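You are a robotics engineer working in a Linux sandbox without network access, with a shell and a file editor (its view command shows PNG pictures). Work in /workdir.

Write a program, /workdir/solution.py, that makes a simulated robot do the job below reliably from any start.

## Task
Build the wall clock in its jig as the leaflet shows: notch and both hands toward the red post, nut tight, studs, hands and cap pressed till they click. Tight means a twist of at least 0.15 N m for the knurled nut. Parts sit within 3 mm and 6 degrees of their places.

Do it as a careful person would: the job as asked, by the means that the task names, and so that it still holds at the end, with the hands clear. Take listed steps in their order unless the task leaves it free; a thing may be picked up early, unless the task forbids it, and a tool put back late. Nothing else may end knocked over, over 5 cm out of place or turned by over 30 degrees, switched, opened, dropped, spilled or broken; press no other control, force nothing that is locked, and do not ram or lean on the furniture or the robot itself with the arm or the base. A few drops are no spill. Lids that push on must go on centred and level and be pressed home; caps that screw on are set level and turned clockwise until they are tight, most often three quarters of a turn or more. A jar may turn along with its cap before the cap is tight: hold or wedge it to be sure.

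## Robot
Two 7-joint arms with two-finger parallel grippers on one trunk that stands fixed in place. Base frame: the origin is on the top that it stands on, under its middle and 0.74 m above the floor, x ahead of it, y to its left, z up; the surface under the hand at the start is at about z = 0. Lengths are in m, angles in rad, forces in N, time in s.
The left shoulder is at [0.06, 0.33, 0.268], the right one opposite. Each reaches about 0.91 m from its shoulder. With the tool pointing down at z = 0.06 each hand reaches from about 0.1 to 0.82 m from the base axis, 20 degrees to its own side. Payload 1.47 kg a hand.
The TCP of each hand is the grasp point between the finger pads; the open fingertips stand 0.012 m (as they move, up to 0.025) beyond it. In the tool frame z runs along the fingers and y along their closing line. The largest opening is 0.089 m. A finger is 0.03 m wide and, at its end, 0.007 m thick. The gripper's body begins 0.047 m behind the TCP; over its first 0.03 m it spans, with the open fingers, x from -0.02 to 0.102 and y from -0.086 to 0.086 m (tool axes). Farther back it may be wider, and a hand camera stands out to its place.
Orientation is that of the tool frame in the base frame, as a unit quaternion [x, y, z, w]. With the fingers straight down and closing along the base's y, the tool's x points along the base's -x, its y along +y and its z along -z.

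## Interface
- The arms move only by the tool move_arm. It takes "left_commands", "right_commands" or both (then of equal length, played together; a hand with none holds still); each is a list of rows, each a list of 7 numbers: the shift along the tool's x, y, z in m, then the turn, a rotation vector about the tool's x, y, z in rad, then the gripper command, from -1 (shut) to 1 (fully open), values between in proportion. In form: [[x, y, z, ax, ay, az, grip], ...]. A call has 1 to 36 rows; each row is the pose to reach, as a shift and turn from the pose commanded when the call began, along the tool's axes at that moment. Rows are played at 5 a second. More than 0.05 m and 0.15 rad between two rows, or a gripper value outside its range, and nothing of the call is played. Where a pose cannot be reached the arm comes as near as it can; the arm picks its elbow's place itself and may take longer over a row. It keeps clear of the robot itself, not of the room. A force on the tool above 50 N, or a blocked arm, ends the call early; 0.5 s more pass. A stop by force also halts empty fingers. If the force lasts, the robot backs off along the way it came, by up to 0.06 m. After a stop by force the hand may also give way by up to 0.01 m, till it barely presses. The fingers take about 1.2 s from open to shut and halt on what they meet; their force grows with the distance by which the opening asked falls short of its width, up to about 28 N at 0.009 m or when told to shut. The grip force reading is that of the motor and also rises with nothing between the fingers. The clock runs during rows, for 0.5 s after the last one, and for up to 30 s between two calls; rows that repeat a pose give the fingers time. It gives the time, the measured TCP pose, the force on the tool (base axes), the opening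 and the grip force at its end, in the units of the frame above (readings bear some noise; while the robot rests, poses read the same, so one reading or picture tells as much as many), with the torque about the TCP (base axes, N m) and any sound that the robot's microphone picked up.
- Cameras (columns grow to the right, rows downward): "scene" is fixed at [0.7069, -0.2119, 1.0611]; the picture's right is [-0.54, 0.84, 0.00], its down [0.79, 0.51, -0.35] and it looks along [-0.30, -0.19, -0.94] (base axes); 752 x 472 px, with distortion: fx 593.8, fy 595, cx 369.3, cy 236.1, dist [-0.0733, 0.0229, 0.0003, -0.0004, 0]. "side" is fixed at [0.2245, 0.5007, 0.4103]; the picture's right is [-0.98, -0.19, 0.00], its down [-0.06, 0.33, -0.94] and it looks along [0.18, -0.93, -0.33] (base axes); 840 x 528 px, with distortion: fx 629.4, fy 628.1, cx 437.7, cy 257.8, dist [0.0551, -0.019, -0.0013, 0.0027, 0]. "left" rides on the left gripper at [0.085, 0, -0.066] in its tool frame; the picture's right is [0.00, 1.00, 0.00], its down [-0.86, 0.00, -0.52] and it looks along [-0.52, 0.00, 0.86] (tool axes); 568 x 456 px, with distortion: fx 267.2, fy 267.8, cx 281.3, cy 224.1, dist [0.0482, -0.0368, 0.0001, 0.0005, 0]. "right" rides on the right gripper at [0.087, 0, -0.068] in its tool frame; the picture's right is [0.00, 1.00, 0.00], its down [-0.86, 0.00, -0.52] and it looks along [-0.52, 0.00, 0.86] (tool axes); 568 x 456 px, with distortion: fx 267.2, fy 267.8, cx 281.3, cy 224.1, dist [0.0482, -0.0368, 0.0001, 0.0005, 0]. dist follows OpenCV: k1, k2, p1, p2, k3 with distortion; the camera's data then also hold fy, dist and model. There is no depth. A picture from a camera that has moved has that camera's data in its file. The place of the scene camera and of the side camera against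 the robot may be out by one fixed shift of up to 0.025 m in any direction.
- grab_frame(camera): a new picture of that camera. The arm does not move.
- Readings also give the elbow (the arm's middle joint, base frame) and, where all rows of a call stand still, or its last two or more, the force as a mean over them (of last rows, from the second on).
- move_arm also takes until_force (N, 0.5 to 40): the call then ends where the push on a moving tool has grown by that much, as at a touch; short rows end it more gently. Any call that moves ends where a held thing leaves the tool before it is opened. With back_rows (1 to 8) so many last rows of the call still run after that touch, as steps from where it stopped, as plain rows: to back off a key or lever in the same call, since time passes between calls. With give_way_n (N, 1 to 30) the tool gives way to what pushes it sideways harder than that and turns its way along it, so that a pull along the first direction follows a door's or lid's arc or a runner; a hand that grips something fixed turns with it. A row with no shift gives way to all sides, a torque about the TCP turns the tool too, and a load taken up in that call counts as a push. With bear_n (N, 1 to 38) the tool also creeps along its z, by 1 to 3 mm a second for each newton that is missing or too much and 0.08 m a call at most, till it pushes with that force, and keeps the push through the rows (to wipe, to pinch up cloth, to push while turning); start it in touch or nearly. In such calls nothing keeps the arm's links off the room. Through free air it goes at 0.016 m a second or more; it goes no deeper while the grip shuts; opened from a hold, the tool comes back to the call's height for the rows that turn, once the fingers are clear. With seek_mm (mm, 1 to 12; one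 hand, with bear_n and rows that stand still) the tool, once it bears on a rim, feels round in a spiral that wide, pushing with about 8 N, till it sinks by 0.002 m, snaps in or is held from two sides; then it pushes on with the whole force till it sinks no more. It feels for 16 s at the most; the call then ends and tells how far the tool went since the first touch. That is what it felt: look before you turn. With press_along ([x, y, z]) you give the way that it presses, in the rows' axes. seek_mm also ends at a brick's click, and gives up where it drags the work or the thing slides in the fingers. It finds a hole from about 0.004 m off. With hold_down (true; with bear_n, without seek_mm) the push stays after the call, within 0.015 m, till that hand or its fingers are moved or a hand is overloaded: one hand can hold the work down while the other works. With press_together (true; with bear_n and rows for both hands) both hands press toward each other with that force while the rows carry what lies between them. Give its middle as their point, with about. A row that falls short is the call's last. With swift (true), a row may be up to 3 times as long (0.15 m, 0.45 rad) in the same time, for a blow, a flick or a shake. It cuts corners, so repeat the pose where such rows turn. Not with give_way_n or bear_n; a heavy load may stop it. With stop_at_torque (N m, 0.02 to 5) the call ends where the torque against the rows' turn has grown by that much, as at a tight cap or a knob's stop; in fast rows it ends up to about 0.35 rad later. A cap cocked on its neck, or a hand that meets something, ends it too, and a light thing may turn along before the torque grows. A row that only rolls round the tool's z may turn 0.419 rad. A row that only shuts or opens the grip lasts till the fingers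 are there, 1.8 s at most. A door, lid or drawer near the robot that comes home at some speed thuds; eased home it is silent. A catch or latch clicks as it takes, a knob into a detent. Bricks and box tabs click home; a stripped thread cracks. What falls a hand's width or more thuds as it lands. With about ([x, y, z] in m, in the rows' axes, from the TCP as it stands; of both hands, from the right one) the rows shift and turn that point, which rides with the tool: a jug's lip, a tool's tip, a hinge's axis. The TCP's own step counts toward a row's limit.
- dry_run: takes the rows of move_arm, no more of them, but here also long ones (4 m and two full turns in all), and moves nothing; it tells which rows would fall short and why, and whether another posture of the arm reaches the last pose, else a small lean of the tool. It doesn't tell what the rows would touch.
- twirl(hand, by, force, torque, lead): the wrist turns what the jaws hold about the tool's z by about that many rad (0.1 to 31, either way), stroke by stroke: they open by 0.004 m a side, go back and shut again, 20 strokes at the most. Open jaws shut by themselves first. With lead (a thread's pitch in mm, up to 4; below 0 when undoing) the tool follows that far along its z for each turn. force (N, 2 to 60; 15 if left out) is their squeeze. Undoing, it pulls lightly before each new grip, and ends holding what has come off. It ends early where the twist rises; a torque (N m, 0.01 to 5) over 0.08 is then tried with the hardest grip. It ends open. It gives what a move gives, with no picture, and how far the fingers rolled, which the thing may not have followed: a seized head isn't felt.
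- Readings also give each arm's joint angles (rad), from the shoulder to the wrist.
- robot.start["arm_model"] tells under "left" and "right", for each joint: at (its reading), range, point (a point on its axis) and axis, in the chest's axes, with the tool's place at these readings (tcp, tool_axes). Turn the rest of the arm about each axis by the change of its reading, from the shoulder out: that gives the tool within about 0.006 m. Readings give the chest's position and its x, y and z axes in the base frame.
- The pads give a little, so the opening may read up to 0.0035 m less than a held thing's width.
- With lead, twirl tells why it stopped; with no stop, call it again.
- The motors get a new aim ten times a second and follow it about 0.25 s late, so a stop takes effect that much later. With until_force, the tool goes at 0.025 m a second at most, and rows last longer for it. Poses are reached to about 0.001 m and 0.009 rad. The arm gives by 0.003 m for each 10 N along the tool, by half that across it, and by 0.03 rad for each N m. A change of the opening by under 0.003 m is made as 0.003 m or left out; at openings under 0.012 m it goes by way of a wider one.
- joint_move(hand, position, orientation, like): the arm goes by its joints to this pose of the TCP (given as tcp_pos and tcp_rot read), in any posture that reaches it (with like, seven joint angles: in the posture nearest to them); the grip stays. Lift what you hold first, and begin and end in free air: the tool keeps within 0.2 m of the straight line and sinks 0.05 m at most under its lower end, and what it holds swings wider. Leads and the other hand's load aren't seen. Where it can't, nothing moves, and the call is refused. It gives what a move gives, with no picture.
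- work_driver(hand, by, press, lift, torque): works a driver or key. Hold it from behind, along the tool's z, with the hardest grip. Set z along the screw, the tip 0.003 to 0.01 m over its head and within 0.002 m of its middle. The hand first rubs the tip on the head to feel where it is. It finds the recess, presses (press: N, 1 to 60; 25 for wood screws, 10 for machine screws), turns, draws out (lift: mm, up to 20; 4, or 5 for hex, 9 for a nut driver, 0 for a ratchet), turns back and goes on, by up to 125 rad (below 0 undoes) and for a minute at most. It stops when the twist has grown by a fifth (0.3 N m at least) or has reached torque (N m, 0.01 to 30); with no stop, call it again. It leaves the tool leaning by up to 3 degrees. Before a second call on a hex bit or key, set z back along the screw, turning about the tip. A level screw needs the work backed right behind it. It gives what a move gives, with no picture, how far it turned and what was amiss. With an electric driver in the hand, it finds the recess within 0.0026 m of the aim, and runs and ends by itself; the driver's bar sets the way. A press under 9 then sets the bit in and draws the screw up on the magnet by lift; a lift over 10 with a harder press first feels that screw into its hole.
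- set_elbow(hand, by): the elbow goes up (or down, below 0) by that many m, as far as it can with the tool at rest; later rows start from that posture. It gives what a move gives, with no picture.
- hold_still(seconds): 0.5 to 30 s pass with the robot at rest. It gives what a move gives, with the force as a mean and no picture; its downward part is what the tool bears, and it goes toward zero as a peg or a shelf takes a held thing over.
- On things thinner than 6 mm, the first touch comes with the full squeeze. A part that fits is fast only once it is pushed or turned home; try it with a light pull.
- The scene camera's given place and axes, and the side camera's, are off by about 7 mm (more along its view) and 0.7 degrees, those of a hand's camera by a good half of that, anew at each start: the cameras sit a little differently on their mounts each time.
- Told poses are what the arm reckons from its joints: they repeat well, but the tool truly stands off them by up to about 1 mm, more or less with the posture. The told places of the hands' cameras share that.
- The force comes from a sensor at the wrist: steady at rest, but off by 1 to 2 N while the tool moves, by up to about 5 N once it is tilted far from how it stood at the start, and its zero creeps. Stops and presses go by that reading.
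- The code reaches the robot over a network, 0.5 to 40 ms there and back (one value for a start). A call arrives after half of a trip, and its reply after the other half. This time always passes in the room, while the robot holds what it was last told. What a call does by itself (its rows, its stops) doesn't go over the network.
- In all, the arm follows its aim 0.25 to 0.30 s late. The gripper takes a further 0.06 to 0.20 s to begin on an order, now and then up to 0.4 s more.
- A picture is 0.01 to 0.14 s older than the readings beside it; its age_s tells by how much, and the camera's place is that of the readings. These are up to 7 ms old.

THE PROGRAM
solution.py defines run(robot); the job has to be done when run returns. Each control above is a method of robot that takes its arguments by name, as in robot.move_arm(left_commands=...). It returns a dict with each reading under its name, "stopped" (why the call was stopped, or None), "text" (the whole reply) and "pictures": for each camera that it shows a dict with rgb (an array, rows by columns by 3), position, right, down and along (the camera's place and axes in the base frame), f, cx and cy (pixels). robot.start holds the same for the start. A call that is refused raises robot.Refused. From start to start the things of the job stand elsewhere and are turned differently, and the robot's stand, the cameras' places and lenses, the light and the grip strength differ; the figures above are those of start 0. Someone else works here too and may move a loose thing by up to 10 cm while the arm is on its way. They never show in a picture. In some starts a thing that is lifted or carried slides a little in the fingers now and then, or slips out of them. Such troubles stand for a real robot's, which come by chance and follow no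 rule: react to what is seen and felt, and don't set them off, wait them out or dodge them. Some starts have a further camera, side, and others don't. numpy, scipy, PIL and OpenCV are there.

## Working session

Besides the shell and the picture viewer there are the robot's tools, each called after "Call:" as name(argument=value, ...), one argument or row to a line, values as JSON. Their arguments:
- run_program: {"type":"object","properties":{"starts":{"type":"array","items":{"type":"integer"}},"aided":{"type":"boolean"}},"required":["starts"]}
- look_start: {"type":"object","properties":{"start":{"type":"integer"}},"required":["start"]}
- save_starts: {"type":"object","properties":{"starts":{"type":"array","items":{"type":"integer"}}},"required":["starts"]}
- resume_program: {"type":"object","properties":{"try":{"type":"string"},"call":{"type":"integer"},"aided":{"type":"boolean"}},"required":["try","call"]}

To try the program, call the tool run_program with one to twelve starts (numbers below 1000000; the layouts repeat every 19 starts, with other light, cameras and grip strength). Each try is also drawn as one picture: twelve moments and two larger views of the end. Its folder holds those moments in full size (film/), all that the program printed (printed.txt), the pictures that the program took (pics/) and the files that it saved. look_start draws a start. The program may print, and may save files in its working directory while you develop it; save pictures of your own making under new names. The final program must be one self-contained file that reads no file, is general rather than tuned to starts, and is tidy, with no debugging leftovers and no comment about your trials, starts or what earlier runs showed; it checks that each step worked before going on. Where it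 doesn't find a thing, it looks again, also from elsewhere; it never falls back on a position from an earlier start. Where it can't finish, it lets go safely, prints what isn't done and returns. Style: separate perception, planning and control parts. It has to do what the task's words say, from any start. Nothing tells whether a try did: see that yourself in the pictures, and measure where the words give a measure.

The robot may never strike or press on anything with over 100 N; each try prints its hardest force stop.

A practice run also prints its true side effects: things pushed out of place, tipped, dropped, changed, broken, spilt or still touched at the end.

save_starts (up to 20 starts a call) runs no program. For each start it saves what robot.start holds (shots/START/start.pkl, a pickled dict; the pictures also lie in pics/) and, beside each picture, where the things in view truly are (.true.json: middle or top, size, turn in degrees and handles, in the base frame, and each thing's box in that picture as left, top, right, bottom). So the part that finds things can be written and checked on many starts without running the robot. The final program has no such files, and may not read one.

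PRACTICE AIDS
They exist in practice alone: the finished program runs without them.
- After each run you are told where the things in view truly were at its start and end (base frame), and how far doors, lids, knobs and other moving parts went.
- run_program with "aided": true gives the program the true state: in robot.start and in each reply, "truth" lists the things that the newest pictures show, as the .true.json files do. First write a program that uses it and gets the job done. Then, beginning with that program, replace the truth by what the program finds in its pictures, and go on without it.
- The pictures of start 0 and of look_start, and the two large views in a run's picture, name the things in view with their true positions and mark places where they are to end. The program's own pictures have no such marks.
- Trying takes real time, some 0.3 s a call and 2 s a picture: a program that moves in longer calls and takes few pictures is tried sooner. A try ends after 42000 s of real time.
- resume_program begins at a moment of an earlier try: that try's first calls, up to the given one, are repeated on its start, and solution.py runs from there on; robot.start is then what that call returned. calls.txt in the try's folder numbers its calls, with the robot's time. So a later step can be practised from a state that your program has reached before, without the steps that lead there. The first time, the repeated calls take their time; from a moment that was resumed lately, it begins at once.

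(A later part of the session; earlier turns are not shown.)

```bash
cd /workdir && cat src/22_silhouettes.py src/40_control.py; cat dev/ed.py; cat dev/t45.py
```

```text
# ----------------------------------------------------------------------------------------------------------------------
# Fitting the silhouettes of the small loose parts
# ----------------------------------------------------------------------------------------------------------------------

MISMATCH_LIMIT = 0.2


def yellowness(image):
    """Near 1 on brass, about 0.35 on wood and near 0 on grey, whatever the shade."""
    return 1 - (image[..., 2] + 3) / (image[..., 1] * 0.6 + image[..., 0] * 0.4 + 6)


class Patch:
    """The pixels round a loose part in one view, with the share of each that looks like the part."""

    def __init__(self, view, body, centre, solids):
        self.view = view
        self.scale = scale = view.scale(centre) / (unit(centre - view.eye) @ view.pose[:3, 2]) ** 0.5
        reach = (body.reach + 0.006) * scale
        middle = np.round(view.project(centre))
        steps = np.arange(-int(reach), int(reach) + 1)
        pixels = middle + np.stack(np.meshgrid(steps, steps), -1).reshape(-1, 2)
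        pixels = pixels[np.linalg.norm(pixels - middle, axis=1) < reach]
        front = view.eye + view.rays(pixels) * (np.linalg.norm(centre - view.eye) - body.reach)
        self.pixels = pixels[view.sees(front, solids, 0.001, 0.001)]
        self.usable = len(self.pixels) > 0.5 * len(pixels)
        if not self.usable:
            return
        colours = sample(cv2.GaussianBlur(view.image, (0, 0), 0.5), self.pixels)
        distance = np.linalg.norm(self.pixels - middle, axis=1) / scale
        around, within = distance > body.reach + 0.002, distance < 0.8 * body.reach
        if around.sum() < 20 or within.sum() < 12:
            self.usable = False
            return
        value = yellowness(colours)
        ground = np.percentile(value[around], 70)
        self.contrast = np.percentile(value[within], 75) - ground
        self.share = np.clip((value - ground) / max(self.contrast, 0.1) * 1.3 - 0.15, 0, 1)
        glint = colours[:, 1] > 1.12 * np.percentile(colours[around, 1], 90)
        self.weights = np.where(glint & (self.share < 0.6), 0.05, 1.0)

    def depth_in(self, body, pose):
        """How far each pixel lies inside the body's silhouette; below 0 outside."""
        depth = np.full(len(self.pixels), -np.inf)
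        for piece in body.pieces:
            hull = cv2.convexHull(self.view.project(place(pose, body.rings(piece))).astype("f"))[:, 0].astype(float)
            inward = unit((np.roll(hull, -1, 0) - hull)[:, ::-1] * (-1, 1) + 1e-9)
            depth = np.maximum(depth, (self.pixels @ inward.T - (hull * inward).sum(1)).min(1))
        return depth

    def errors(self, body, pose, softness):
        return (0.5 + 0.5 * np.tanh(self.depth_in(body, pose) / softness) - self.share) * self.weights

    def mismatch(self, body, pose):
        """The pixels in and next to the silhouette that contradict it, as a share of its area."""
        depth = self.depth_in(body, pose)
        wrong = np.maximum(np.abs(self.errors(body, pose, 1.0)) - 0.25, 0) / 0.75
        area = (depth > 0).sum()
        return float(wrong[depth > -5].sum() / area) if area > 0.25 * (body.reach * self.scale) ** 2 else 1.0


def fit_body(patches, body, guess, spreads=(0.004, 0.004, 0.004, 0.4, 0.4), steps=(2.5, 1.5, 1.0, 1.0, 1.0)):
    """The pose near the guess at which a body's silhouette fits the patches, and the mismatch that is left.

    `spreads` tells how far it may shift along the base's axes and tilt about its own."""
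    spreads, values = np.array(spreads, float), np.zeros(5)
    nudges = np.array([1e-4, 1e-4, 1e-4, 0.01, 0.01]) / spreads

    def pose_for(trial):
        change = trial * spreads
        return shifted(guess @ turned(np.eye(4), body.middle, (*change[3:], 0)), change[:3])

    for softness in steps:
        def errors(trial):
            return np.concatenate([patch.errors(body, pose_for(trial), softness) for patch in patches]) / 0.6

        error = errors(values)
        slope = np.stack([(errors(values + nudge * axis) - error) / nudge for nudge, axis in zip(nudges, np.eye(5))], 1)
        values -= 1.3 * np.linalg.solve(slope.T @ slope + 1.3 * np.eye(5), slope.T @ error + values)
    pose = pose_for(values)
    return pose, float(np.mean([patch.mismatch(body, pose) for patch in patches]))


def axis_pose(body, middle, axis):
    """The pose that puts a body's middle at a point and its z along an axis."""
    axis = unit(axis)
    across = unit(np.cross(Z, axis)) if abs(axis[2]) < 0.9999 else Y
    return make_pose(middle, np.array([np.cross(across, axis), across, axis]).T) @ make_pose(-body.middle)


def rest_poses(body, centre, level, propped=False):
    """The ways in which a body can rest on a level, each with the freedom left to it. A stud may be propped on its pin."""
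    turns = np.arange(12) * np.pi / 6
    standing, lying = (0.004, 0.004, 0.0007, 0.01, 0.01), (0.004, 0.004, 0.0007, 0.4, 0.01)
    if propped:
        ways = [(heading(turn) + 0.81 * Z, lying) for turn in turns]
    elif body is STUD_BODY:
        ways = [(-Z, standing)] + [(heading(turn) - 0.035 * Z, lying) for turn in turns]
    else:
        ways = [(Z, standing)]
    for axis, freedom in ways:
        pose = axis_pose(body, centre, axis)
        yield shifted(pose, (level - body.underside(pose)) * Z), freedom


def locate_cap(views, centre, level, solids):
    """The cap's side lies in shade, so it is found by its bright top."""
    outline = Outline(0.0012).circle((0, 0), CAP.radius - 0.00045, CAP.height - 0.0005)
    guess = flat_pose(*centre[:2], 0, level)
    spreads = (0.004, 0.004, 0.0007, 1e-6, 1e-6, 1e-6)
    pose, support = fit_outline(views, outline, guess, solids, spreads, 9, lambda view: 2 * view.image[..., 2], (3, 2, 1.5))
    return pose, 0.4 * (1 - support)


def locate_body(views, body, centre, level, solids, before=None):
    """The pose of a loose part near a point on a level, and the mismatch that is left. `before` is its last known pose."""
    if body is CAP_BODY:
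        return locate_cap(views, centre, level, solids)
    pose, _ = next(rest_poses(body, centre, level))
    for attempt in range(3):
        patches = [Patch(view, body, place(pose, body.middle), solids) for view in views]
        patches = [patch for patch in patches if patch.usable]
        if not patches:
            return pose, 1.0
        if attempt < 2:
            pose, _ = fit_body(patches, body, pose, (0.004, 0.004, 0.003 if len(patches) > 1 else 1e-4, 0.01, 0.01), (4, 3, 2))
    _LOG['patches'] = patches  #DBG
    centre = place(pose, body.middle)

    def best(guesses):
        rough = sorted(((*fit_body(patches, body, *guess, (3.0, 2.0)), guess[1]) for guess in guesses), key=lambda fit: fit[1])
        return min((fit_body(patches, body, pose, freedom) for pose, _, freedom in rough[:3]), key=lambda fit: fit[1])

    pose, mismatch = best(rest_poses(body, centre, level))
    if body is STUD_BODY and len(patches) > 1:
        propped = best(rest_poses(body, centre, level, propped=True))
        _LOG['propped'] = (mismatch, propped[1])  #DBG
        if propped[1] < 0.82 * mismatch:
            pose, mismatch = propped
    if (mismatch > 0.06 or body is NUT_BODY) and len(patches) > 1:
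        slants = (1.2,) if body is NUT_BODY else (-0.5, 0.5)
        leaning = [axis_pose(body, centre, heading(turn) + slant * Z) for turn in np.arange(8) * np.pi / 4 for slant in slants]
        leaning = [shifted(pose, (level - body.underside(pose)) * Z) for pose in leaning] + ([] if before is None else [before])
        askew = best((pose, (0.004, 0.004, 0.004, 0.4, 0.4)) for pose in leaning)
        _LOG['askew'] = askew  #DBG
        if askew[1] < 0.6 * mismatch - 0.005:
            return askew
    return pose, mismatch


def relocate_item(views, item, solids):
    """The pose of a loose part in new views if it still lies about where it did, and the mismatch; None if unseen."""
    patches = [patch for patch in (Patch(view, item.body, item.centre, solids) for view in views) if patch.usable]
    if not patches:
        return None
    if item.body is CAP_BODY:
        return locate_cap([patch.view for patch in patches], item.centre, item.pose[2, 3], solids)
    lying = item.body is STUD_BODY and abs(item.axis[2]) < 0.9
    return fit_body(patches, item.body, item.pose, (0.001, 0.001, 0.0005, 0.1 if lying else 0.01, 0.01))


# ======================================================================================================================
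# Control
# ======================================================================================================================

class Arm:
    """Moves one arm and keeps its latest readings."""

    HARDEST_PRESS = 45

    def __init__(self, robot, side):
        self.robot, self.side = robot, side
        self.reply = robot.start
        self.kinematics = Kinematics(robot.start, side)
        self.planner = Planner(self.kinematics)
        self.aim = self.pose
        self.grip = self.grip_for(self.opening)
        self.snaps = 0  # how many have been heard
        self.lost_load = False

    @property
    def pose(self):
        return make_pose(self.reading("tcp_pos"), Rotation.from_quat(self.reading("tcp_rot")).as_matrix())

    @property
    def posture(self):
        return self.reading("joint angles")

    @property
    def opening(self):
        return float(self.reading("gripper_width"))

    @property
    def asked_opening(self):
        return (self.grip + 1) / 2 * FULL_OPENING

    @property
    def wrench(self):
        return np.r_[self.reading("wrist_force"), self.reading("wrist_torque")]

    def reading(self, name):
        return np.array(self.reply[f"{self.side}_{name}"], float)

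    @staticmethod
    def grip_for(opening):
        return float(np.clip(2 * opening / FULL_OPENING - 1, -1, 1))

    def call(self, control, aim, **arguments):
        """Runs a control and keeps track of the commanded pose, from which the next rows count."""
        _LOG['calls'] += 1  #DBG
        self.reply = getattr(self.robot, control)(**arguments)
        _LOG['t'] = self.reply['t']  #DBG
        self.snaps += "snap" in str(self.reply.get("heard"))
        self.lost_load |= "left the tool" in str(self.reply["stopped"])
        miss = np.eye(4) if aim is None else inverse(aim) @ self.pose
        off_course = np.linalg.norm(miss[:3, 3]) > 0.0016 or np.linalg.norm(turn_of(miss)) > 0.02
        self.aim = self.pose if aim is None or off_course else aim
        log('   ', control, {k: v for k, v in arguments.items() if 'commands' not in k and k not in ('position', 'orientation', 'like', 'hand')} or '', 'p', mm(self.pose[:3, 3]), 'OFF %s %.3f' % (mm(miss[:3, 3]), np.linalg.norm(turn_of(miss))) if off_course else '', 'F', self.wrench[:3], 'w', mm(self.opening), ' | '.join(l for l in self.reply['text'].split('\n') if not l.startswith(('t:', 'left_', 'right_', 'chest')) and 'joints allow' not in l))  #DBG
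        if 'hook' in _LOG: _LOG['hook'](self)  #DBG
        return self.reply

    def rows(self, poses):
        steps = inverse(self.aim) @ np.array(poses)
        return {f"{self.side}_commands": [[*map(float, step[:3, 3]), *map(float, turn_of(step)), self.grip] for step in steps]}

    def play(self, poses, **options):
        """Passes the poses, one a row."""
        return self.call("move_arm", poses[-1], **self.rows(poses), **options)

    def can_pass(self, poses):
        """Whether the robot itself expects to get through these poses from where it stands."""
        _LOG['calls'] += 1  #DBG
        text = self.robot.dry_run(**self.rows(poses))["text"]
        if "would fall short" in text: log('DRY', text[text.find('would fall'):][:200])  #DBG
        return "would fall short" not in text

    def line(self, target, stride=0.03, swing=0.12, about=(0, 0, 0)):
        """Poses that lead from the commanded pose to the target while the tool's point `about` goes straight."""
        start, end = self.aim @ make_pose(about), target @ make_pose(about)
        step = inverse(start) @ end
        shift, turn = step[:3, 3], turn_of(step)
        count = int(np.ceil(max(np.linalg.norm(shift) / stride, np.linalg.norm(turn) / swing, 1)))
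        count = max(min(count, 34), int(np.linalg.norm(shift) / 0.04) + 1, int(np.linalg.norm(turn) / 0.13) + 1)
        return [start @ make_pose(shift * share, turn * share) @ make_pose(-np.array(about))
                for share in np.arange(1, count + 1) / count]

    def move(self, target, stride=0.03, swing=0.12, about=(0, 0, 0), rest=0, **options):
        """Goes straight to the target pose and tells whether it got there."""
        poses = self.line(target, stride, swing, about)
        reply = self.play(poses + poses[-1:] * rest, **options)
        return not reply["stopped"] and np.linalg.norm(self.pose[:3, 3] - target[:3, 3]) < 0.003

    def shift(self, shift, **options):
        return self.move(shifted(self.aim, shift), **options)

    def settle(self, target, away, tolerance=0.00025, about=(0, 0, 0)):
        """Comes up to the target from `away` again and again until the tool's point `about` lands squarely on it."""
        axis, wanted = unit(away), place(target, about)
        aim = target
        for attempt in range(8):
            self.play(self.line(shifted(aim, away)) + [aim, aim])
            miss = place(self.pose, about) - wanted
            across = miss - axis * (miss @ axis)
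            if np.linalg.norm(across) < tolerance * (1 + attempt / 6) or self.lost_load:
                break
            aim = shifted(aim, -across * (0.8 if np.linalg.norm(across) > 0.0006 else 0.35))
        return miss

    def touch(self, shift, force=3.0, stride=0.001):
        """Feels along the shift and tells whether it met something."""
        target = shifted(self.aim, shift)
        start = self.aim
        touched = bool(self.play(self.line(target, stride), until_force=force)["stopped"])
        if touched:
            way = unit(shift)
            self.aim = shifted(start, way * ((self.pose[:3, 3] - start[:3, 3]) @ way))
        return touched

    def press(self, unloaded, depth, off_centre=0.0):
        """Bears down from a touch, step by step and without sideways load, until something snaps; then eases off.

        With `off_centre` the push is shared between the open fingers so that it acts that far along the tool's y."""
        start, snaps, load = self.aim, self.snaps, np.zeros(6)
        compliance = self.kinematics.compliance(self.posture)
        lever, hinge = start[:3, :3] @ (0, off_centre, fingertip(self.opening)), start[:3, 0]
        for _ in range(20):
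            push = min(4.0, self.HARDEST_PRESS + 1 - load[2]) * Z - load[:3] * (0.7, 0.7, 0)
            imbalance = (load[3:] - np.cross(lever, load[:3])) @ hinge if off_centre else 0.0
            give = compliance @ np.r_[push, np.cross(lever, push) - imbalance * hinge]
            aim = shifted(turned(self.aim, self.aim[:3, 3], -give[3:]), -give[:3])
            reply = self.play([aim] * 3)
            load = self.wrench - unloaded
            log('  press', load, mm(self.pose[:3, 3] - start[:3, 3]), self.snaps > snaps, 'at', mm((load[3:] - np.cross(lever, load[:3])) @ hinge / max(load[2], 1)), 'turn', np.degrees(turn_of(inverse(start) @ self.pose)).round(2))  #DBG
            if reply["stopped"]:
                break
            self.aim = aim
            if self.snaps > snaps or load[2] > self.HARDEST_PRESS or start[2, 3] - self.pose[2, 3] > depth:
                break
        self.move(start, stride=0.005, swing=0.01)

    def seek(self):
        """Lets the tool feel round for a hole on whose rim its load stands."""
        self.play([self.aim] * 3, bear_n=5, seek_mm=3, press_along=[*map(float, -self.aim[2, :3])])
        self.aim = self.pose

    def set_opening(self, opening):
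        self.grip = self.grip_for(opening)
        self.play([self.aim])

    def wait(self, seconds=0.6):
        self.call("hold_still", self.aim, seconds=seconds)

    def follow(self, route, target):
        """Passes the postures of a route by joint moves and ends at the target pose; a refused leg is halved."""
        stops = []
        for first, last in zip(route, route[1:]):
            ends = self.kinematics.forward(np.linspace(first, last, 5))[:, :3, 3]
            length = np.linalg.norm(np.diff(ends, axis=0), axis=1).sum()
            sag = min(ends[0, 2], ends[-1, 2]) - ends[:, 2].min()
            count = int(max(length / 0.4, np.abs(last - first)[:6].max() / 1.3, min(sag / 0.02, 2))) + 1
            stops += list(np.linspace(first, last, count + 1)[1:])
        for _ in range(len(stops) + 30):
            pose = self.kinematics.forward(stops[0])[0] if len(stops) > 1 else target
            try:
                self.call("joint_move", pose, hand=self.side, position=[*map(float, pose[:3, 3])],
                          orientation=[*map(float, Rotation.from_matrix(pose[:3, :3]).as_quat())],
                          like=[*map(float, stops[0])])
            except self.robot.Refused as refusal:
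                log('refused', refusal, self.posture, stops[0])  #DBG
                if np.abs(stops[0] - self.posture).max() < 0.15:
                    return False
                stops.insert(0, (stops[0] + self.posture) / 2)
                continue
            stray = np.abs(self.posture - stops.pop(0)).max()
            if stray > 0.25: log('POSTURE differs', stray, self.posture)  #DBG
            if self.reply["stopped"] or (stops and stray > 0.6):
                return False
            if not stops:
                return True
        return False

    def picture(self, camera=None):
        camera = camera or self.side
        _LOG['calls'] += 1  #DBG
        self.grabbed = self.robot.grab_frame(camera=camera)  #DBG
        return self.grabbed["pictures"][camera]  #DBG
        return self.robot.grab_frame(camera=camera)["pictures"][camera]


def sub(p,*pairs):
    s=open('/workdir/src/'+p).read()
    for a,b in zip(pairs[::2],pairs[1::2]):
        assert s.count(a)==1,(p,a,s.count(a)); s=s.replace(a,b)
    open('/workdir/src/'+p,'w').write(s)
from off import *
R='/workdir/runs/036_start21/'
job=sol._restore(Fake(2),R+'state_12.pk'); rig=job.rig; K=rig.arm.kinematics; P=rig.arm.planner
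h=pickle.load(open(R+'0646_hover.pkl','rb')); g=pickle.load(open(R+'0653_inspect.pkl','rb'))
q0=h['q']; T=h['tool_'].copy(); print(q0, g['q'])
for z in np.linspace(T[2,3],.158,6):
    T[2,3]=z; q0=K.solve(T[None],q0[None],20,0)[0][0]
print(q0)
balls=gripper_balls(.0203); sol_=rig.bench.obstacles()
route=P.path(q0,g['q'],balls,sol_,False,False)
for q in route: print('route',q,mm(K.forward(q)[0,:3,3]))
qs=np.array([-0.141,0.049,-0.293,2.578,-2.047,-0.536,0.323]); print('stop',mm(K.forward(qs)[0,:3,3]),P.clearance(qs[None],balls,sol_), K.forward(qs)[0,:3,:3])
for a,b in zip(route,route[1:]):
    L=np.linspace(a,b,13)
    for q,c in zip(L,P.clearance(L,balls,sol_)): print(q.round(2),mm(K.forward(q)[0,:3,3]).round(),mm(c))
```

```bash
cd /workdir && cat dev/seg.sh; W=170 bash dev/seg.sh 036_start32 495 545 all | cut -c1-190 | head -90
```

```text
#!/bin/bash
# seg.sh run from to [all]: log lines between call numbers
awk -v a=$2 -v b=$3 '{n=substr($1,2)+0} n>=a && n<=b' runs/$1/log.txt | { if [ -z "$4" ]; then grep -v -E '^\[[0-9 ]+\]     (move_arm|joint_move|hold_still)|  press \[|survey 0'; else cat; fi; } | sed -E 's/^\[([0-9]+) [0-9]+ [0-9]+\] */\1 /; s/ +/ /g; s/([0-9]\.[0-9]{3})[0-9]+/\1/g; s/; the commanded pose.*//; s/the force on the tool changed by as much as was asked/touch/; s/minus expected: //' | cut -c1-${W:-170}
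495 hold_still {'seconds': 0.5} p [ 118.2 -125.3 26.2] F [0. 0.7 0.7] w 11.6 
495 held [-16.33 0.67 20.55] 11.6
496 move_arm p [ 118. -125.6 61.6] F [0.4 0.7 0.5] w 11.6 
497 move_arm p [ 117.9 -125.5 85.1] F [0.2 0.6 0.8] w 11.6 
498 hold_still {'seconds': 0.5} p [ 118.1 -125.7 85. ] F [0.1 0.6 0.8] w 11.6 
499 TRUTH hour stud tool [ 0.9 0.2 -0.6] jig [0.9 0.2 0.6] yaw 160 tilt 92 92 [0.058, 0.071]
500 joint_move p [303.3 143.3 199.9] F [-1.2 3.6 -2.2] w 11.6 
501 joint_move p [303. 143.2 109.8] F [-1.2 3.9 -3.4] w 11.6 
503 hold_still {'seconds': 0.5} p [303.1 143.3 109.8] F [-1.1 4.3 -3.3] w 11.6 
504 dial [ 0.57 -0.75 71.13] [-0.101 0.153 0.210] 0.948
504 TRUTH hour stud tool [ 0.8 -0. -0.4] jig [ 0.3 -0.3 0.8] yaw 85 tilt 1 0 [0.09, 0.105]
505 move_arm p [302. 173.1 104.4] F [-1.1 3.6 -3.1] w 11.6 
506 move_arm p [301.3 171.9 95.9] F [-1. 4.1 -3.4] w 11.6 
507 move_arm p [301.5 171.8 95.8] F [-1. 4.1 -3.5] w 11.6 
508 move_arm p [301.9 172.7 96.1] F [-0.5 4.1 -3.5] w 11.6 
509 move_arm p [301.7 171.7 96.2] F [-0.7 4.2 -3.7] w 11.6 
510 move_arm p [301.8 171.6 96.4] F [-0.7 4.2 -3.9] w 11.6 
511 move_arm p [301.4 172.7 96. ] F [-0.9 4.4 -3.6] w 11.6 
512 move_arm p [302.2 171.5 96. ] F [-0.7 4. -3.6] w 11.6 
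513 move_arm p [301.7 172. 95.8] F [-1.2 4.1 -3.7] w 11.6 
514 move_arm {'until_force': 2.5} p [301.4 172.3 90.4] OFF [ 5.32 -0.11 0.25] 0.003 F [-0.7 3.7 -3.4] w 11.6 stopped in row 8 (left hand): touch
514 insert stud offset [0.14 0.01] 0.05 stop 74.69 True
515 move_arm p [301.4 172.4 90.5] F [-0.7 3.6 -3.5] w 19.1 
516 move_arm p [301.4 172.9 120.6] F [-0.3 4.2 -3.7] w 19.1 
517 joint_move p [265. 195.6 140.8] F [-0.9 3.2 -0.1] w 19.1 
518 joint_move p [269.8 194.6 187.9] F [0. 0.4 1.1] w 19.1 
519 joint_move p [270.1 193.8 148.3] F [0.1 0.8 0.8] w 19.1 
520 hold_still {'seconds': 0.5} p [270.2 193.7 148.3] F [0.1 0.8 0.8] w 19.1 
521 stud 3 [-0.68 2.46 1.99] 0.451
521 TRUTH hour stud tool [-5. -9.9 -1.3] jig [-10.4 3.7 2. ] yaw 53 tilt 92 0 [0.069, 0.086]
522 joint_move p [287.4 222. 148.3] F [-0.3 1.1 0.7] w 19.1 
523 hold_still {'seconds': 0.5} p [287.4 222. 148.2] F [-0.2 0.9 0.6] w 19.1 
524 stud 3 [-1.82 1.91 4.49] 0.439
524 TRUTH hour stud tool [-11.2 -0.1 -0.4] jig [-10.4 3.7 2. ] yaw 53 tilt 92 0 [0.069, 0.086]
525 joint_move p [270.8 201.3 148.2] F [0. 0.8 1. ] w 19.1 
526 hold_still {'seconds': 0.5} p [270.7 201.3 148.1] F [-0.2 0.8 0.9] w 19.1 
527 stud 3 [-0.47 2.16 2.08] 0.449
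527 TRUTH hour stud tool [-7.1 -8.6 -1. ] jig [-10.4 3.7 2. ] yaw 53 tilt 92 0 [0.069, 0.086]
527 RAISED a stud did not stay in its hole
527 TROUBLE hour stud 1 a stud did not stay in its hole 
528 move_arm p [270.4 201.3 156.5] F [-0.5 1. 0.9] w 19.1 
528 DROPPED stud at [ 0.86 -80.75 71.27]
529 hold_still {'seconds': 2} p [270.3 201.3 157.2] F [-0.7 0.6 1. ] w 19.1 
530 move_arm p [270.3 201.3 157.2] F [-0.7 0.7 0.9] w 30.4 
530 NO WAY 0 0
530 NO WAY 0 0
530 NO WAY 0 0
530 TRUTH hour stud tool [-7.3 -9.6 -2.7] jig [-10.9 4.5 3.7] yaw -82 tilt 92 0 [0.069, 0.086]
531 hold_still {'seconds': 0.5} p [270.3 201.3 157.2] F [-0.6 0.5 0.9] w 30.4 
533 joint_move p [311.8 206. 215.6] F [0.3 0.3 0.7] w 30.4 
534 hold_still {'seconds': 0.5} p [311.8 205.9 215.7] F [0.3 0.2 0.7] w 30.4 
535 survey 0.677 0.322 0.677
536 joint_move p [305.4 212.9 215.7] F [0.3 0. 0.6] w 30.4 
537 hold_still {'seconds': 0.5} p [305.3 212.9 215.7] F [ 0.4 -0.1 0.8] w 30.4 
538 survey 0.270 0.322 0.0
539 joint_move p [316.5 193.2 215.3] F [-0.2 1.3 1. ] w 30.4 
540 hold_still {'seconds': 0.5} p [316.3 193.3 215.4] F [-0.2 1.3 1. ] w 30.4 
541 survey 0.031 0.291 0.031
541 missing ['stud']
542 hold_still {'seconds': 0.5} p [316.4 193.3 215.4] F [-0.2 1.3 1.2] w 30.4 
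544 joint_move p [296.3 153.9 175.4] F [-0.4 1. 0.9] w 30.4 
545 hold_still {'seconds': 0.5} p [296.4 153.9 175.5] F [-0.3 1. 0.7] w 30.4 
```

```bash
cd /workdir && grep -h "insert stud" runs/03[3-6]_start*/log.txt | sed -E 's/.*offset//' | awk '{print $(NF-1)}' | sort -n | tr '\n' ' '; echo; grep -h "insert stud" runs/03[3-6]_start*/log.txt | awk '$(NF-1)>73.3' | cut -c1-100; W=150 bash dev/seg.sh 036_start32 480 514 | head -20; ls runs/036_start32/ | grep -E '^0(49|50|51|52)'
```

```text
70.55 70.99 71.0 71.12 71.15 71.17 71.2 71.21 71.29 71.35 71.41 71.42 71.42 71.48 71.49 71.54 71.66 71.71 71.73 71.73 71.74 71.75 71.76 71.78 71.83 71.84 71.84 71.86 71.86 71.86 71.88 71.89 71.94 71.95 71.96 71.97 71.98 72.01 72.01 72.04 72.04 72.05 72.1 72.1 72.12 72.14 72.23 72.23 72.25 72.26 72.27 72.35 72.37 72.4 72.41 72.42 72.55 72.57 72.57 72.58 72.6 72.6 72.6 72.63 72.7 72.7 72.7 72.7 72.75 72.8 72.8 72.8 72.8 72.8 72.8 72.8 72.8 72.8 72.8 72.8 72.8 72.8 72.81 72.9 72.9 72.9 72.9 72.9 72.9 72.9 72.9 72.9 72.9 72.9 72.92 73.0 73.0 73.0 73.0 73.0 73.0 73.0 73.0 73.1 73.1 73.1 73.1 73.1 73.1 73.1 73.2 73.2 73.2 73.2 73.2 73.25 73.4 73.66 73.88 73.93 74.26 74.33 74.4 74.69 74.7 74.71 74.78 75.03 75.11 75.11 75.14 75.2 75.2 75.2 75.21 75.3 75.4 75.41 75.5 75.6 76.0 76.0 76.04 76.1 76.1 76.1 76.1 76.1 76.29 76.5 76.5 76.7 76.74 76.8 76.8 77.0 
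[626 976 1245]   insert stud offset [-0.19  0.14] 0.01 stop 73.4 True
[713 1078 1392]   insert stud offset [-0.24 -0.04] -0.21 stop 74.71 True
[437 742 1097]   insert stud offset [ 0.01 -0.27] -0.01 stop 75.6 True
[443 748 1106]   insert stud offset [-0.    0.43] -0.01 stop 76.1 True
[535 856 1312]   insert stud offset [0.19 0.04] -0.27 stop 76.7 True
[539 860 1318]   insert stud offset [-0.31  0.25] -0.27 stop 77.0 True
[545 866 1326]   insert stud offset [-0.06 -1.  ] -0.27 stop 76.5 True
[552 874 1339]   insert stud offset [0.88 0.76] -0.27 stop 74.4 True
[504 821 1271]   insert stud offset [0.16 0.31] -0.03 stop 73.88 True
[590 926 1457]   insert stud offset [-0.04 -0.09] -0.03 stop 75.41 True
[401 712 971]   insert stud offset [-0.05 -0.14] 0.15 stop 75.11 True
[409 721 987]   insert stud offset [0.41 0.98] 0.08 stop 75.2 True
[415 728 1001]   insert stud offset [-1.07  0.05] 0.08 stop 75.21 True
[420 734 1013]   insert stud offset [ 0.9  -0.72] 0.08 stop 75.2 True
[425 739 1024]   insert stud offset [-0.49 -1.47] 0.08 stop 75.11 True
[435 750 1038]   insert stud offset [1.87 0.79] 0.15 stop 76.1 True
[439 754 1045]   insert stud offset [-1.12  1.75] 0.15 stop 76.29 True
[443 758 1051]   insert stud offset [ 1.04 -2.1 ] -0.03 stop 76.74 True
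[454 770 1065]   insert stud offset [-2.07 -0.31] 0.01 stop 76.8 True
[485 820 1305]   insert stud offset [-0.12 -0.04] 0.04 stop 75.5 True
[775 1191 1799]   insert stud offset [0.22 0.14] -0.21 stop 75.03 True
[556 890 1375]   insert stud offset [ 0.27 -0.02] 0.03 stop 75.14 True
[432 773 1168]   insert stud offset [-0.01 -0.29] -0.02 stop 74.78 True
[515 919 1220]   insert stud offset [ 0.3  -0.05] 0.19 stop 74.33 True
[514 886 1239]   insert stud offset [0.14 0.01] 0.05 stop 74.69 True
[708 1169 1491]   insert stud offset [-0.14 -0.15] 0.05 stop 73.93 True
[874 1375 1888]   insert stud offset [-0.03  0.16] 0.17 stop 74.26 True
[358 643 993]   insert stud offset [-1.39  0.06] -0.67 stop 76.1 True
[491 815 1230]   insert stud offset [0.13 0.06] -0.16 stop 76.1 True
[496 820 1237]   insert stud offset [-0.08 -0.3 ] -0.16 stop 76.0 True
[500 824 1243]   insert stud offset [-0.79  0.83] -0.16 stop 76.8 True
[381 657 986]   insert stud offset [ 0.16 -0.1 ] -0.12 stop 76.04 True
[385 662 993]   insert stud offset [-0.65  0.26] -0.23 stop 74.7 True
[408 689 1025]   insert stud offset [ 0.14 -0.22] 0.04 stop 75.4 True
[473 769 1179]   insert stud offset [0.07 0.06] -0.01 stop 75.3 True
[509 812 1231]   insert stud offset [-0.05 -0.01] -0.06 stop 75.2 True
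[415 726 1064]   insert stud offset [-0.04 -0.23] -0.01 stop 76.0 True
[422 734 1074]   insert stud offset [0.06 0.78] -0.01 stop 76.1 True
[427 739 1081]   insert stud offset [ 0.43 -0.64] -0.01 stop 76.5 True
[553 888 1258]   insert stud offset [0.02 0.21] 0.18 stop 73.66 True
481 inspect stud 2 [-0.32 -0.41 -0.1 ] [ 0.902 -0.429 -0.035] 0.065
481 TRUTH hour stud tool [ 0.2 -0.5 0.4] jig [ 0. 0.5 -0.4] yaw -82 tilt 92 92 [0.0, 0.012]
489 relocate [-0.59 0.66 -0.84] [-0.095 -0.183 -0.206] 0.039
489 TRUTH hour stud tool [ 1. -0.1 -0.4] jig [0.9 0.4 0.4] yaw -81 tilt 92 92 [0.0, 0.012]
492 take: touched True short -1.08
495 held [-16.33 0.67 20.55] 11.6
499 TRUTH hour stud tool [ 0.9 0.2 -0.6] jig [0.9 0.2 0.6] yaw 160 tilt 92 92 [0.058, 0.071]
504 dial [ 0.57 -0.75 71.13] [-0.101 0.153 0.210] 0.948
504 TRUTH hour stud tool [ 0.8 -0. -0.4] jig [ 0.3 -0.3 0.8] yaw 85 tilt 1 0 [0.09, 0.105]
514 insert stud offset [0.14 0.01] 0.05 stop 74.69 True
0499_held.pkl
0504_aim.pkl
0521_stud.pkl
0524_stud.pkl
0527_stud.pkl
```

```bash
cd /workdir && for f in runs/03[3-6]_start*/log.txt; do awk -v f=$f '/insert stud/{h=$(NF-1); c=$1; if(h>73.3&&h<74.9){p=1; printf "%s %s stop %s :", f, c, h} else p=0} p&&/\] stud [0-3] /{printf " [%s]", $0; n++} p&&/TRUTH hour stud/{printf " T %s %s %s\n", $(NF-4),$(NF-1),$NF; p=0}' $f; done | sed -E 's/\[[0-9]+ [0-9]+ [0-9]+\] //; s/ +/ /g; s/([0-9]\.[0-9]{3})[0-9]+/\1/g' | cut -c1-170; W=150 bash dev/seg.sh 036_start32 700 1000 | grep -v -E 'TRUTH|dial|inspect|NO WAY' | head -70
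```

```text
runs/034_start23/log.txt [626 stop 73.4 : [stud 2 [ 0.28 -0.22 0.81] 0.010] T tilt [0.067, 0.083]
runs/034_start23/log.txt [713 stop 74.71 : [stud 3 [ 0.65 -0.15 1.18] 0.009] T tilt [0.067, 0.083]
runs/035_start25/log.txt [552 stop 74.4 : [stud 2 [0.4 0.04 1.07] 0.022] T tilt [0.067, 0.083]
runs/035_start27/log.txt [504 stop 73.88 : [stud 3 [0.41 0.77 0.34] 0.088] T tilt [0.067, 0.083]
runs/036_start30/log.txt [432 stop 74.78 : [stud 1 [-0.26 0.81 0.5 ] 0.079] T tilt [0.067, 0.083]
runs/036_start31/log.txt [515 stop 74.33 : [stud 2 [-0.21 0.84 0.45] 0.054] T tilt [0.067, 0.083]
runs/036_start32/log.txt [514 stop 74.69 : [stud 3 [-0.68 2.46 1.99] 0.451] T tilt [0.069, 0.086]
runs/036_start32/log.txt [708 stop 73.93 : [stud 3 [-0.42 0.09 1.15] 0.065] T tilt [0.067, 0.083]
runs/036_start32/log.txt [874 stop 74.26 : [stud 3 [-0.47 -0.28 1.46] 0.068] T tilt [0.067, 0.083]
runs/036_start35/log.txt [385 stop 74.7 : [stud 3 [ 0.92 -0.49 1.62] 0.006] T tilt [0.067, 0.083]
runs/036_start48/log.txt [553 stop 73.66 : [stud 2 [-0.04 0.99 0.74] 0.095] T tilt [0.067, 0.083]
708 insert stud offset [-0.14 -0.15] 0.05 stop 73.93 True
715 stud 3 [-0.42 0.09 1.15] 0.065
722 take: touched False short -0.48
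724 held [ 0.29 0.27 26.6 ] 11.6
735 insert stud offset [0.29 0.28] -0.21 stop 73.0 True
740 stud 0 [0.91 0.04 0.79] 0.076
746 press from [-0.01 -0.7 -0.81] True
761 STEP 10 hour stud 2
775 relocate [-0.08 0.07 0.4 ] [-0.020 0.011 -0.021] 0.016
778 take: touched True short -0.98
781 held [-16.49 0.32 19.59] 11.6
794 insert stud offset [0.05 0.24] 0.04 stop 71.66 True
802 stud 1 [ 0.65 -0.13 0.93] 0.061
809 take: touched False short -0.18
811 held [-0.23 0.36 26.9 ] 11.6
817 insert stud offset [0.29 0.02] -0.06 stop 72.9 True
822 stud 2 [-0.37 -0.27 1.3 ] 0.055
828 press from [ 0.38 -0.02 -0.71] True
843 STEP 11 hour stud 3
857 relocate [-0.2 -0.14 -0.19] [ 0.205 -0.112 0.306] 0.015
859 take: touched True short -1.28
862 held [-16.76 -0.27 20.19] 11.6
874 insert stud offset [-0.03 0.16] 0.17 stop 74.26 True
881 stud 3 [-0.47 -0.28 1.46] 0.068
888 take: touched True short 8.22
889 RAISED the fingers met something above the stud
889 TROUBLE hour stud 3 the fingers met something above the stud 
897 take: touched True short 8.12
898 RAISED the fingers met something above the stud
898 TROUBLE hour stud 3 the fingers met something above the stud 
906 take: touched True short 8.02
907 RAISED the fingers met something above the stud
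907 TROUBLE hour stud 3 the fingers met something above the stud 
908 SKIPPED hour stud 3
908 STEP 12 hour stud 4
943 missing ['stud']
960 no path False
964 no path False
968 no path False
968 no path False
972 no path False
972 no path False
976 no path False
976 no path False
981 no path False
981 no path False
981 no path False
981 no path False
981 missing ['stud']
990 no path False
994 no path False
994 no path False
999 no path False
```

```bash
cd /workdir && W=160 bash dev/seg.sh 036_start37 735 835 | grep -v -E 'NO WAY|no path' | head -50; echo ------; W=160 bash dev/seg.sh 036_start31 730 900 | grep -v -E 'NO WAY|no path' | head -50
```

```text
735 refused it found no way there; nothing moved [ 0.869 -0.079 -0.457 2.499 2.105 -0.304 -1.379] [ 0.492 -0.031 -0.300 2.408 1.463 0.059 -1.301]
741 TRUTH long minute hand tool [2.4 0.4 0.2] jig [-2.4 0.4 0.2] yaw 0 tilt 0 0 [0.127, 0.134]
745 insert minute hand offset [0.28 0.06] -0.12 stop 95.01 True
747 in hand minute hand [-0.001 0.133 0.343] [0.64 0.53 0.54 0.5 0.74 0.91 0.93 0.51 0.5 0.66 0.74]
747 TRUTH long minute hand tool [2.1 1. 0.2] jig [-2.1 1. 0.2] yaw 0 tilt 0 0 [0.095, 0.103]
763 seated minute hand [ 0.07 -0.56 0.79] [0. 0.004 0.144] 0.84
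763 TRUTH long minute hand tool [1.3 0.2 0.2] jig [-1.1 0.4 -0.5] yaw 0 tilt 0 0 [0.093, 0.1]
763 STEP 15 the cap
769 inspect cap 2 [-0.55 -0.43 0.27] [-0. 0. 1.] 0.174
769 TRUTH white cap tool [ 1.3 0.7 -0.7] jig [0.2 1.5 0.5] yaw -10 tilt 88 0 [-0.003, 0.015]
777 relocate [-0.35 0.08 0.49] [ 0. -0. -0.] 0.174
777 TRUTH white cap tool [ 1.8 0.5 -0. ] jig [0.1 1.8 0. ] yaw -10 tilt 88 0 [-0.003, 0.015]
779 take: touched True short -2.38
782 held [ 0.3 -0.16 25.11] 14.4
788 TRUTH white cap tool [ 1.3 0.4 -0.8] jig [0.4 1.3 0.8] yaw 19 tilt 88 0 [0.124, 0.141]
795 insert cap offset [0.15 0.24] 0.18 stop 105.59 True
796 seek [-2.72 3.71] 102.79
797 TRUTH white cap tool [ 1.2 0.1 -1.7] jig [0.1 1.1 1.7] yaw -1 tilt 88 1 [0.101, 0.118]
801 insert cap offset [-0.13 -0.46] 0.18 stop 104.99 True
802 seek [-1.09 5.23] 102.19
810 seated cap [-0.43 -2.59 -1.9 ] [ 0. -0. 0.] 0.514
810 TRUTH white cap tool [ -7.7 -18. 30.1] jig [ -3.6 -22.8 -27.5] yaw -12 tilt 88 0 [0.069, 0.087]
819 press from [ 0.35 0.45 -4.4 ] False
826 press from [-0.15 0.25 -3.9 ] False
830 press from [ 0.05 -0.05 -4.1 ] False
831 UNCLICKED the cap
------
730 in hand minute hand [ 0.210 -1.348 6.182] [0.32 0.3 0.3 0.27 0.34 0.25 0.39 0.8 0.8 0.24 0.3 ]
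730 TRUTH long minute hand tool [-1.4 -3.6 1. ] jig [-1.4 3.5 -1. ] yaw 7 tilt 1 0 [0.094, 0.103]
733 in hand minute hand [ 0.187 -1.277 0.121] [0.36 0.35 0.35 0.32 0.49 0.86 0.82 0.3 0.33 0.39 0.39]
733 TRUTH long minute hand tool [-1.6 -0.8 1. ] jig [-1.5 1. -1. ] yaw 0 tilt 1 0 [0.094, 0.103]
748 seated minute hand [-0.63 -0.31 1.96] [-0. 1.817 0.076] 0.778
748 TRUTH long minute hand tool [-0.8 -1.8 -0.3] jig [-1.7 1. 0.5] yaw 0 tilt 1 0 [0.092, 0.102]
748 STEP 15 the cap
754 inspect cap 2 [-0.65 -0.45 -1.2 ] [ 0. -0. 1.] 0.006
754 TRUTH white cap tool [ 0.2 0.2 -0.6] jig [-0.2 0.2 0.6] yaw -14 tilt 0 0 [0.014, 0.025]
762 relocate [0.14 0.01 0.55] [-0. 0. 0.] 0.058
762 TRUTH white cap tool [ 0.1 0.1 -0. ] jig [-0.1 0.1 0. ] yaw -14 tilt 0 0 [0.014, 0.025]
764 take: touched True short -2.38
767 held [-0.12 -0.02 25.25] 12.9
773 TRUTH white cap tool [ 0. 0.1 -0.2] jig [0.1 0.1 0.2] yaw -44 tilt 0 0 [0.127, 0.138]
780 insert cap offset [-0.4 0.01] 0.04 stop 102.85 True
781 seek [0.76 1.22] 103.05
782 TRUTH white cap tool [0.1 0.3 0.6] jig [ 0.2 0.3 -0.6] yaw -45 tilt 0 1 [0.103, 0.114]
787 insert cap offset [ 0.36 -0.16] 0.04 stop 105.45 True
788 seek [1.3 1.14] 102.95
789 TRUTH white cap tool [-0.4 0.2 0.4] jig [ 0.4 -0.2 -0.4] yaw -44 tilt 0 0 [0.103, 0.114]
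794 insert cap offset [-0.06 0.86] -0.2 stop 103.05 True
795 seek [1.16 1.16] 102.75
796 TRUTH white cap tool [-0. 1.2 0.2] jig [ 1. 0.6 -0.2] yaw -44 tilt 0 0 [0.103, 0.114]
805 insert cap offset [-0.13 -0.92] -0.2 stop 106.75 True
806 seek [1.81 0.4 ] 102.85
807 TRUTH white cap tool [0.3 0.2 0.4] jig [ 0. 0.4 -0.4] yaw -44 tilt 0 0 [0.103, 0.114]
814 insert cap offset [0.28 0.38] 0.04 stop 106.05 True
815 seek [1.07 0.87] 102.95
816 TRUTH white cap tool [0.1 0.9 0.4] jig [ 0.8 0.5 -0.4] yaw -44 tilt 0 0 [0.103, 0.114]
820 insert cap offset [-1.13 -0.15] -0.07 stop 106.65 True
821 seek [0.76 1.08] 102.65
822 TRUTH white cap tool [0.2 0.2 0.2] jig [ 0. 0.2 -0.2] yaw -44 tilt 0 0 [0.103, 0.114]
826 insert cap offset [ 1.07 -0.08] 0.16 stop 105.95 True
827 seek [1.03 1.15] 103.15
828 TRUTH white cap tool [-0.1 0.2 0.6] jig [ 0.3 0. -0.6] yaw -44 tilt 0 0 [0.103, 0.114]
831 insert cap offset [-1.02 0.78] 0.16 stop 106.75 True
832 seek [1.55 0.44] 102.85
833 TRUTH white cap tool [0.6 0.2 0.4] jig [-0.1 0.6 -0.4] yaw -44 tilt 0 0 [0.103, 0.114]
840 insert cap offset [ 0.43 -0.57] 0.04 stop 106.85 True
841 seek [1. 1.15] 102.75
842 TRUTH white cap tool [-0.1 0.2 0.2] jig [ 0.2 0. -0.2] yaw -44 tilt 0 0 [0.103, 0.114]
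843 RAISED the cap did not go on
843 TROUBLE the cap the cap did not go on 
858 inspect cap 2 [-0.72 0.2 -0.14] [0. 0. 1.] 0.0
858 TRUTH white cap tool [-0.4 0.7 -0.4] jig [0.2 0.7 0.4] yaw -44 tilt 0 0 [0.0, 0.011]
866 relocate [-0.15 0.01 0.61] [ 0. -0. -0.] 0.096
866 TRUTH white cap tool [-0.3 0.8 0.2] jig [ 0.1 0.8 -0.2] yaw -44 tilt 0 0 [0.0, 0.011]
868 take: touched True short -2.58
871 held [ 0.1 -0.27 24.78] 12.9
877 TRUTH white cap tool [-1. 0.8 0.8] jig [ 1. 0.8 -0.8] yaw -104 tilt 0 0 [0.126, 0.138]
```

```bash
cd /workdir && for p in "cap" "minute hand" "hour hand" "nut" "brass washer" "rubber washer" "hanger"; do echo "== $p"; for f in runs/03[4-6]_start*/log.txt; do awk -v p="insert $p" 'index($0,p){printf "%s ", $(NF-1); s=1; next} s&&/  seek /{printf "(s%s) ", $NF} /STEP/{s=0}' $f; printf "| "; done | cut -c1-700; echo; done
```

```text
== cap
101.19 | 105.33 (s102.43) | 104.77 (s101.87) | | 105.39 (s101.6) | 104.16 (s101.86) | | 105.22 (s101.53) | 101.85 | | 102.18 | 100.68 | 101.68 | 102.85 (s103.05) 105.45 (s102.95) 103.05 (s102.75) 106.75 (s102.85) 106.05 (s102.95) 106.65 (s102.65) 105.95 (s103.15) 106.75 (s102.85) 106.85 (s102.75) 107.22 (s103.62) 107.12 (s103.42) 107.22 (s103.43) 106.32 (s103.33) 106.22 (s103.52) 107.42 (s103.53) 103.42 (s103.32) 107.32 (s103.52) 106.02 (s103.42) 106.48 (s103.39) 103.38 (s103.38) 107.08 (s103.19) 106.08 (s103.29) 103.58 (s103.28) | | 102.17 | 104.01 (s101.31) | 102.22 | 105.44 (s102.55) 106.24 (s102.55) 106.24 (s102.34) | 105.59 (s102.79) 104.99 (s102.19) | | 101.61 | 

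== minute hand
95.41 | 95.18 | 100.69 (s95.29) | | 100.9 (s95.4) | 95.27 | | 106.31 (s95.61) | 94.78 | 100.83 (s95.23) | 95.19 | 95.67 | 94.97 | 96.49 | | 100.37 (s95.37) | 96.65 | 95.39 | 105.59 (s94.29) | 95.01 | | 94.98 | 

== hour hand
88.64 | 87.01 | 92.29 (s86.8) | | 92.57 (s87.17) | 86.9 | | 87.1 | 87.55 | 92.99 (s86.9) | 93.31 (s88.21) | 87.25 | 93.5 (s87.5) | 88.15 | | 87.53 | 87.93 | 86.94 | 92.75 (s87.42) | 86.49 | | 87.44 | 

== nut
77.92 | 85.13 (s77.93) | 77.08 | 77.83 | 78.06 | 77.33 | | 84.61 (s78.01) | 77.22 | 77.31 | 84.19 (s77.68) | 77.89 | 84.59 (s77.99) | 78.71 | 84.67 (s78.16) | 84.66 (s78.46) | 84.22 (s77.52) | 85.2 (s78.0) | 78.48 | 84.35 (s77.54) | 78.44 | 83.77 (s77.06) | 

== brass washer
84.84 (s74.64) | 75.39 | 75.32 | 69.91 | 75.66 | 75.89 | | 75.38 | 75.79 | 85.02 (s75.12) | 86.09 (s76.09) | 76.3 | 75.39 | 74.23 | 76.3 | 75.31 | 75.89 | 75.99 | 75.07 | 74.7 | 85.45 (s74.95) | 76.07 | 

== rubber washer
67.35 | 67.53 | 84.86 (s64.97) | 85.63 (s67.13) | 67.9 | 68.03 | 67.3 | 85.7 (s67.71) | 68.16 | 65.62 | 85.51 (s67.91) | 67.25 | 65.85 | 67.23 | 67.09 | 67.95 | 85.65 (s65.76) | 67.64 | 67.98 | 67.59 | 84.29 (s66.99) | 66.63 | 

== hanger
67.04 | 66.94 | 68.22 | 67.04 | 67.4 | 67.21 | 67.79 | 68.2 | 67.52 | 67.28 | 67.27 | 66.52 | 84.32 67.12 | | 67.14 | 67.89 | 67.55 | 66.17 | 66.85 | 68.1 | 67.57 | 68.24 | 
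```

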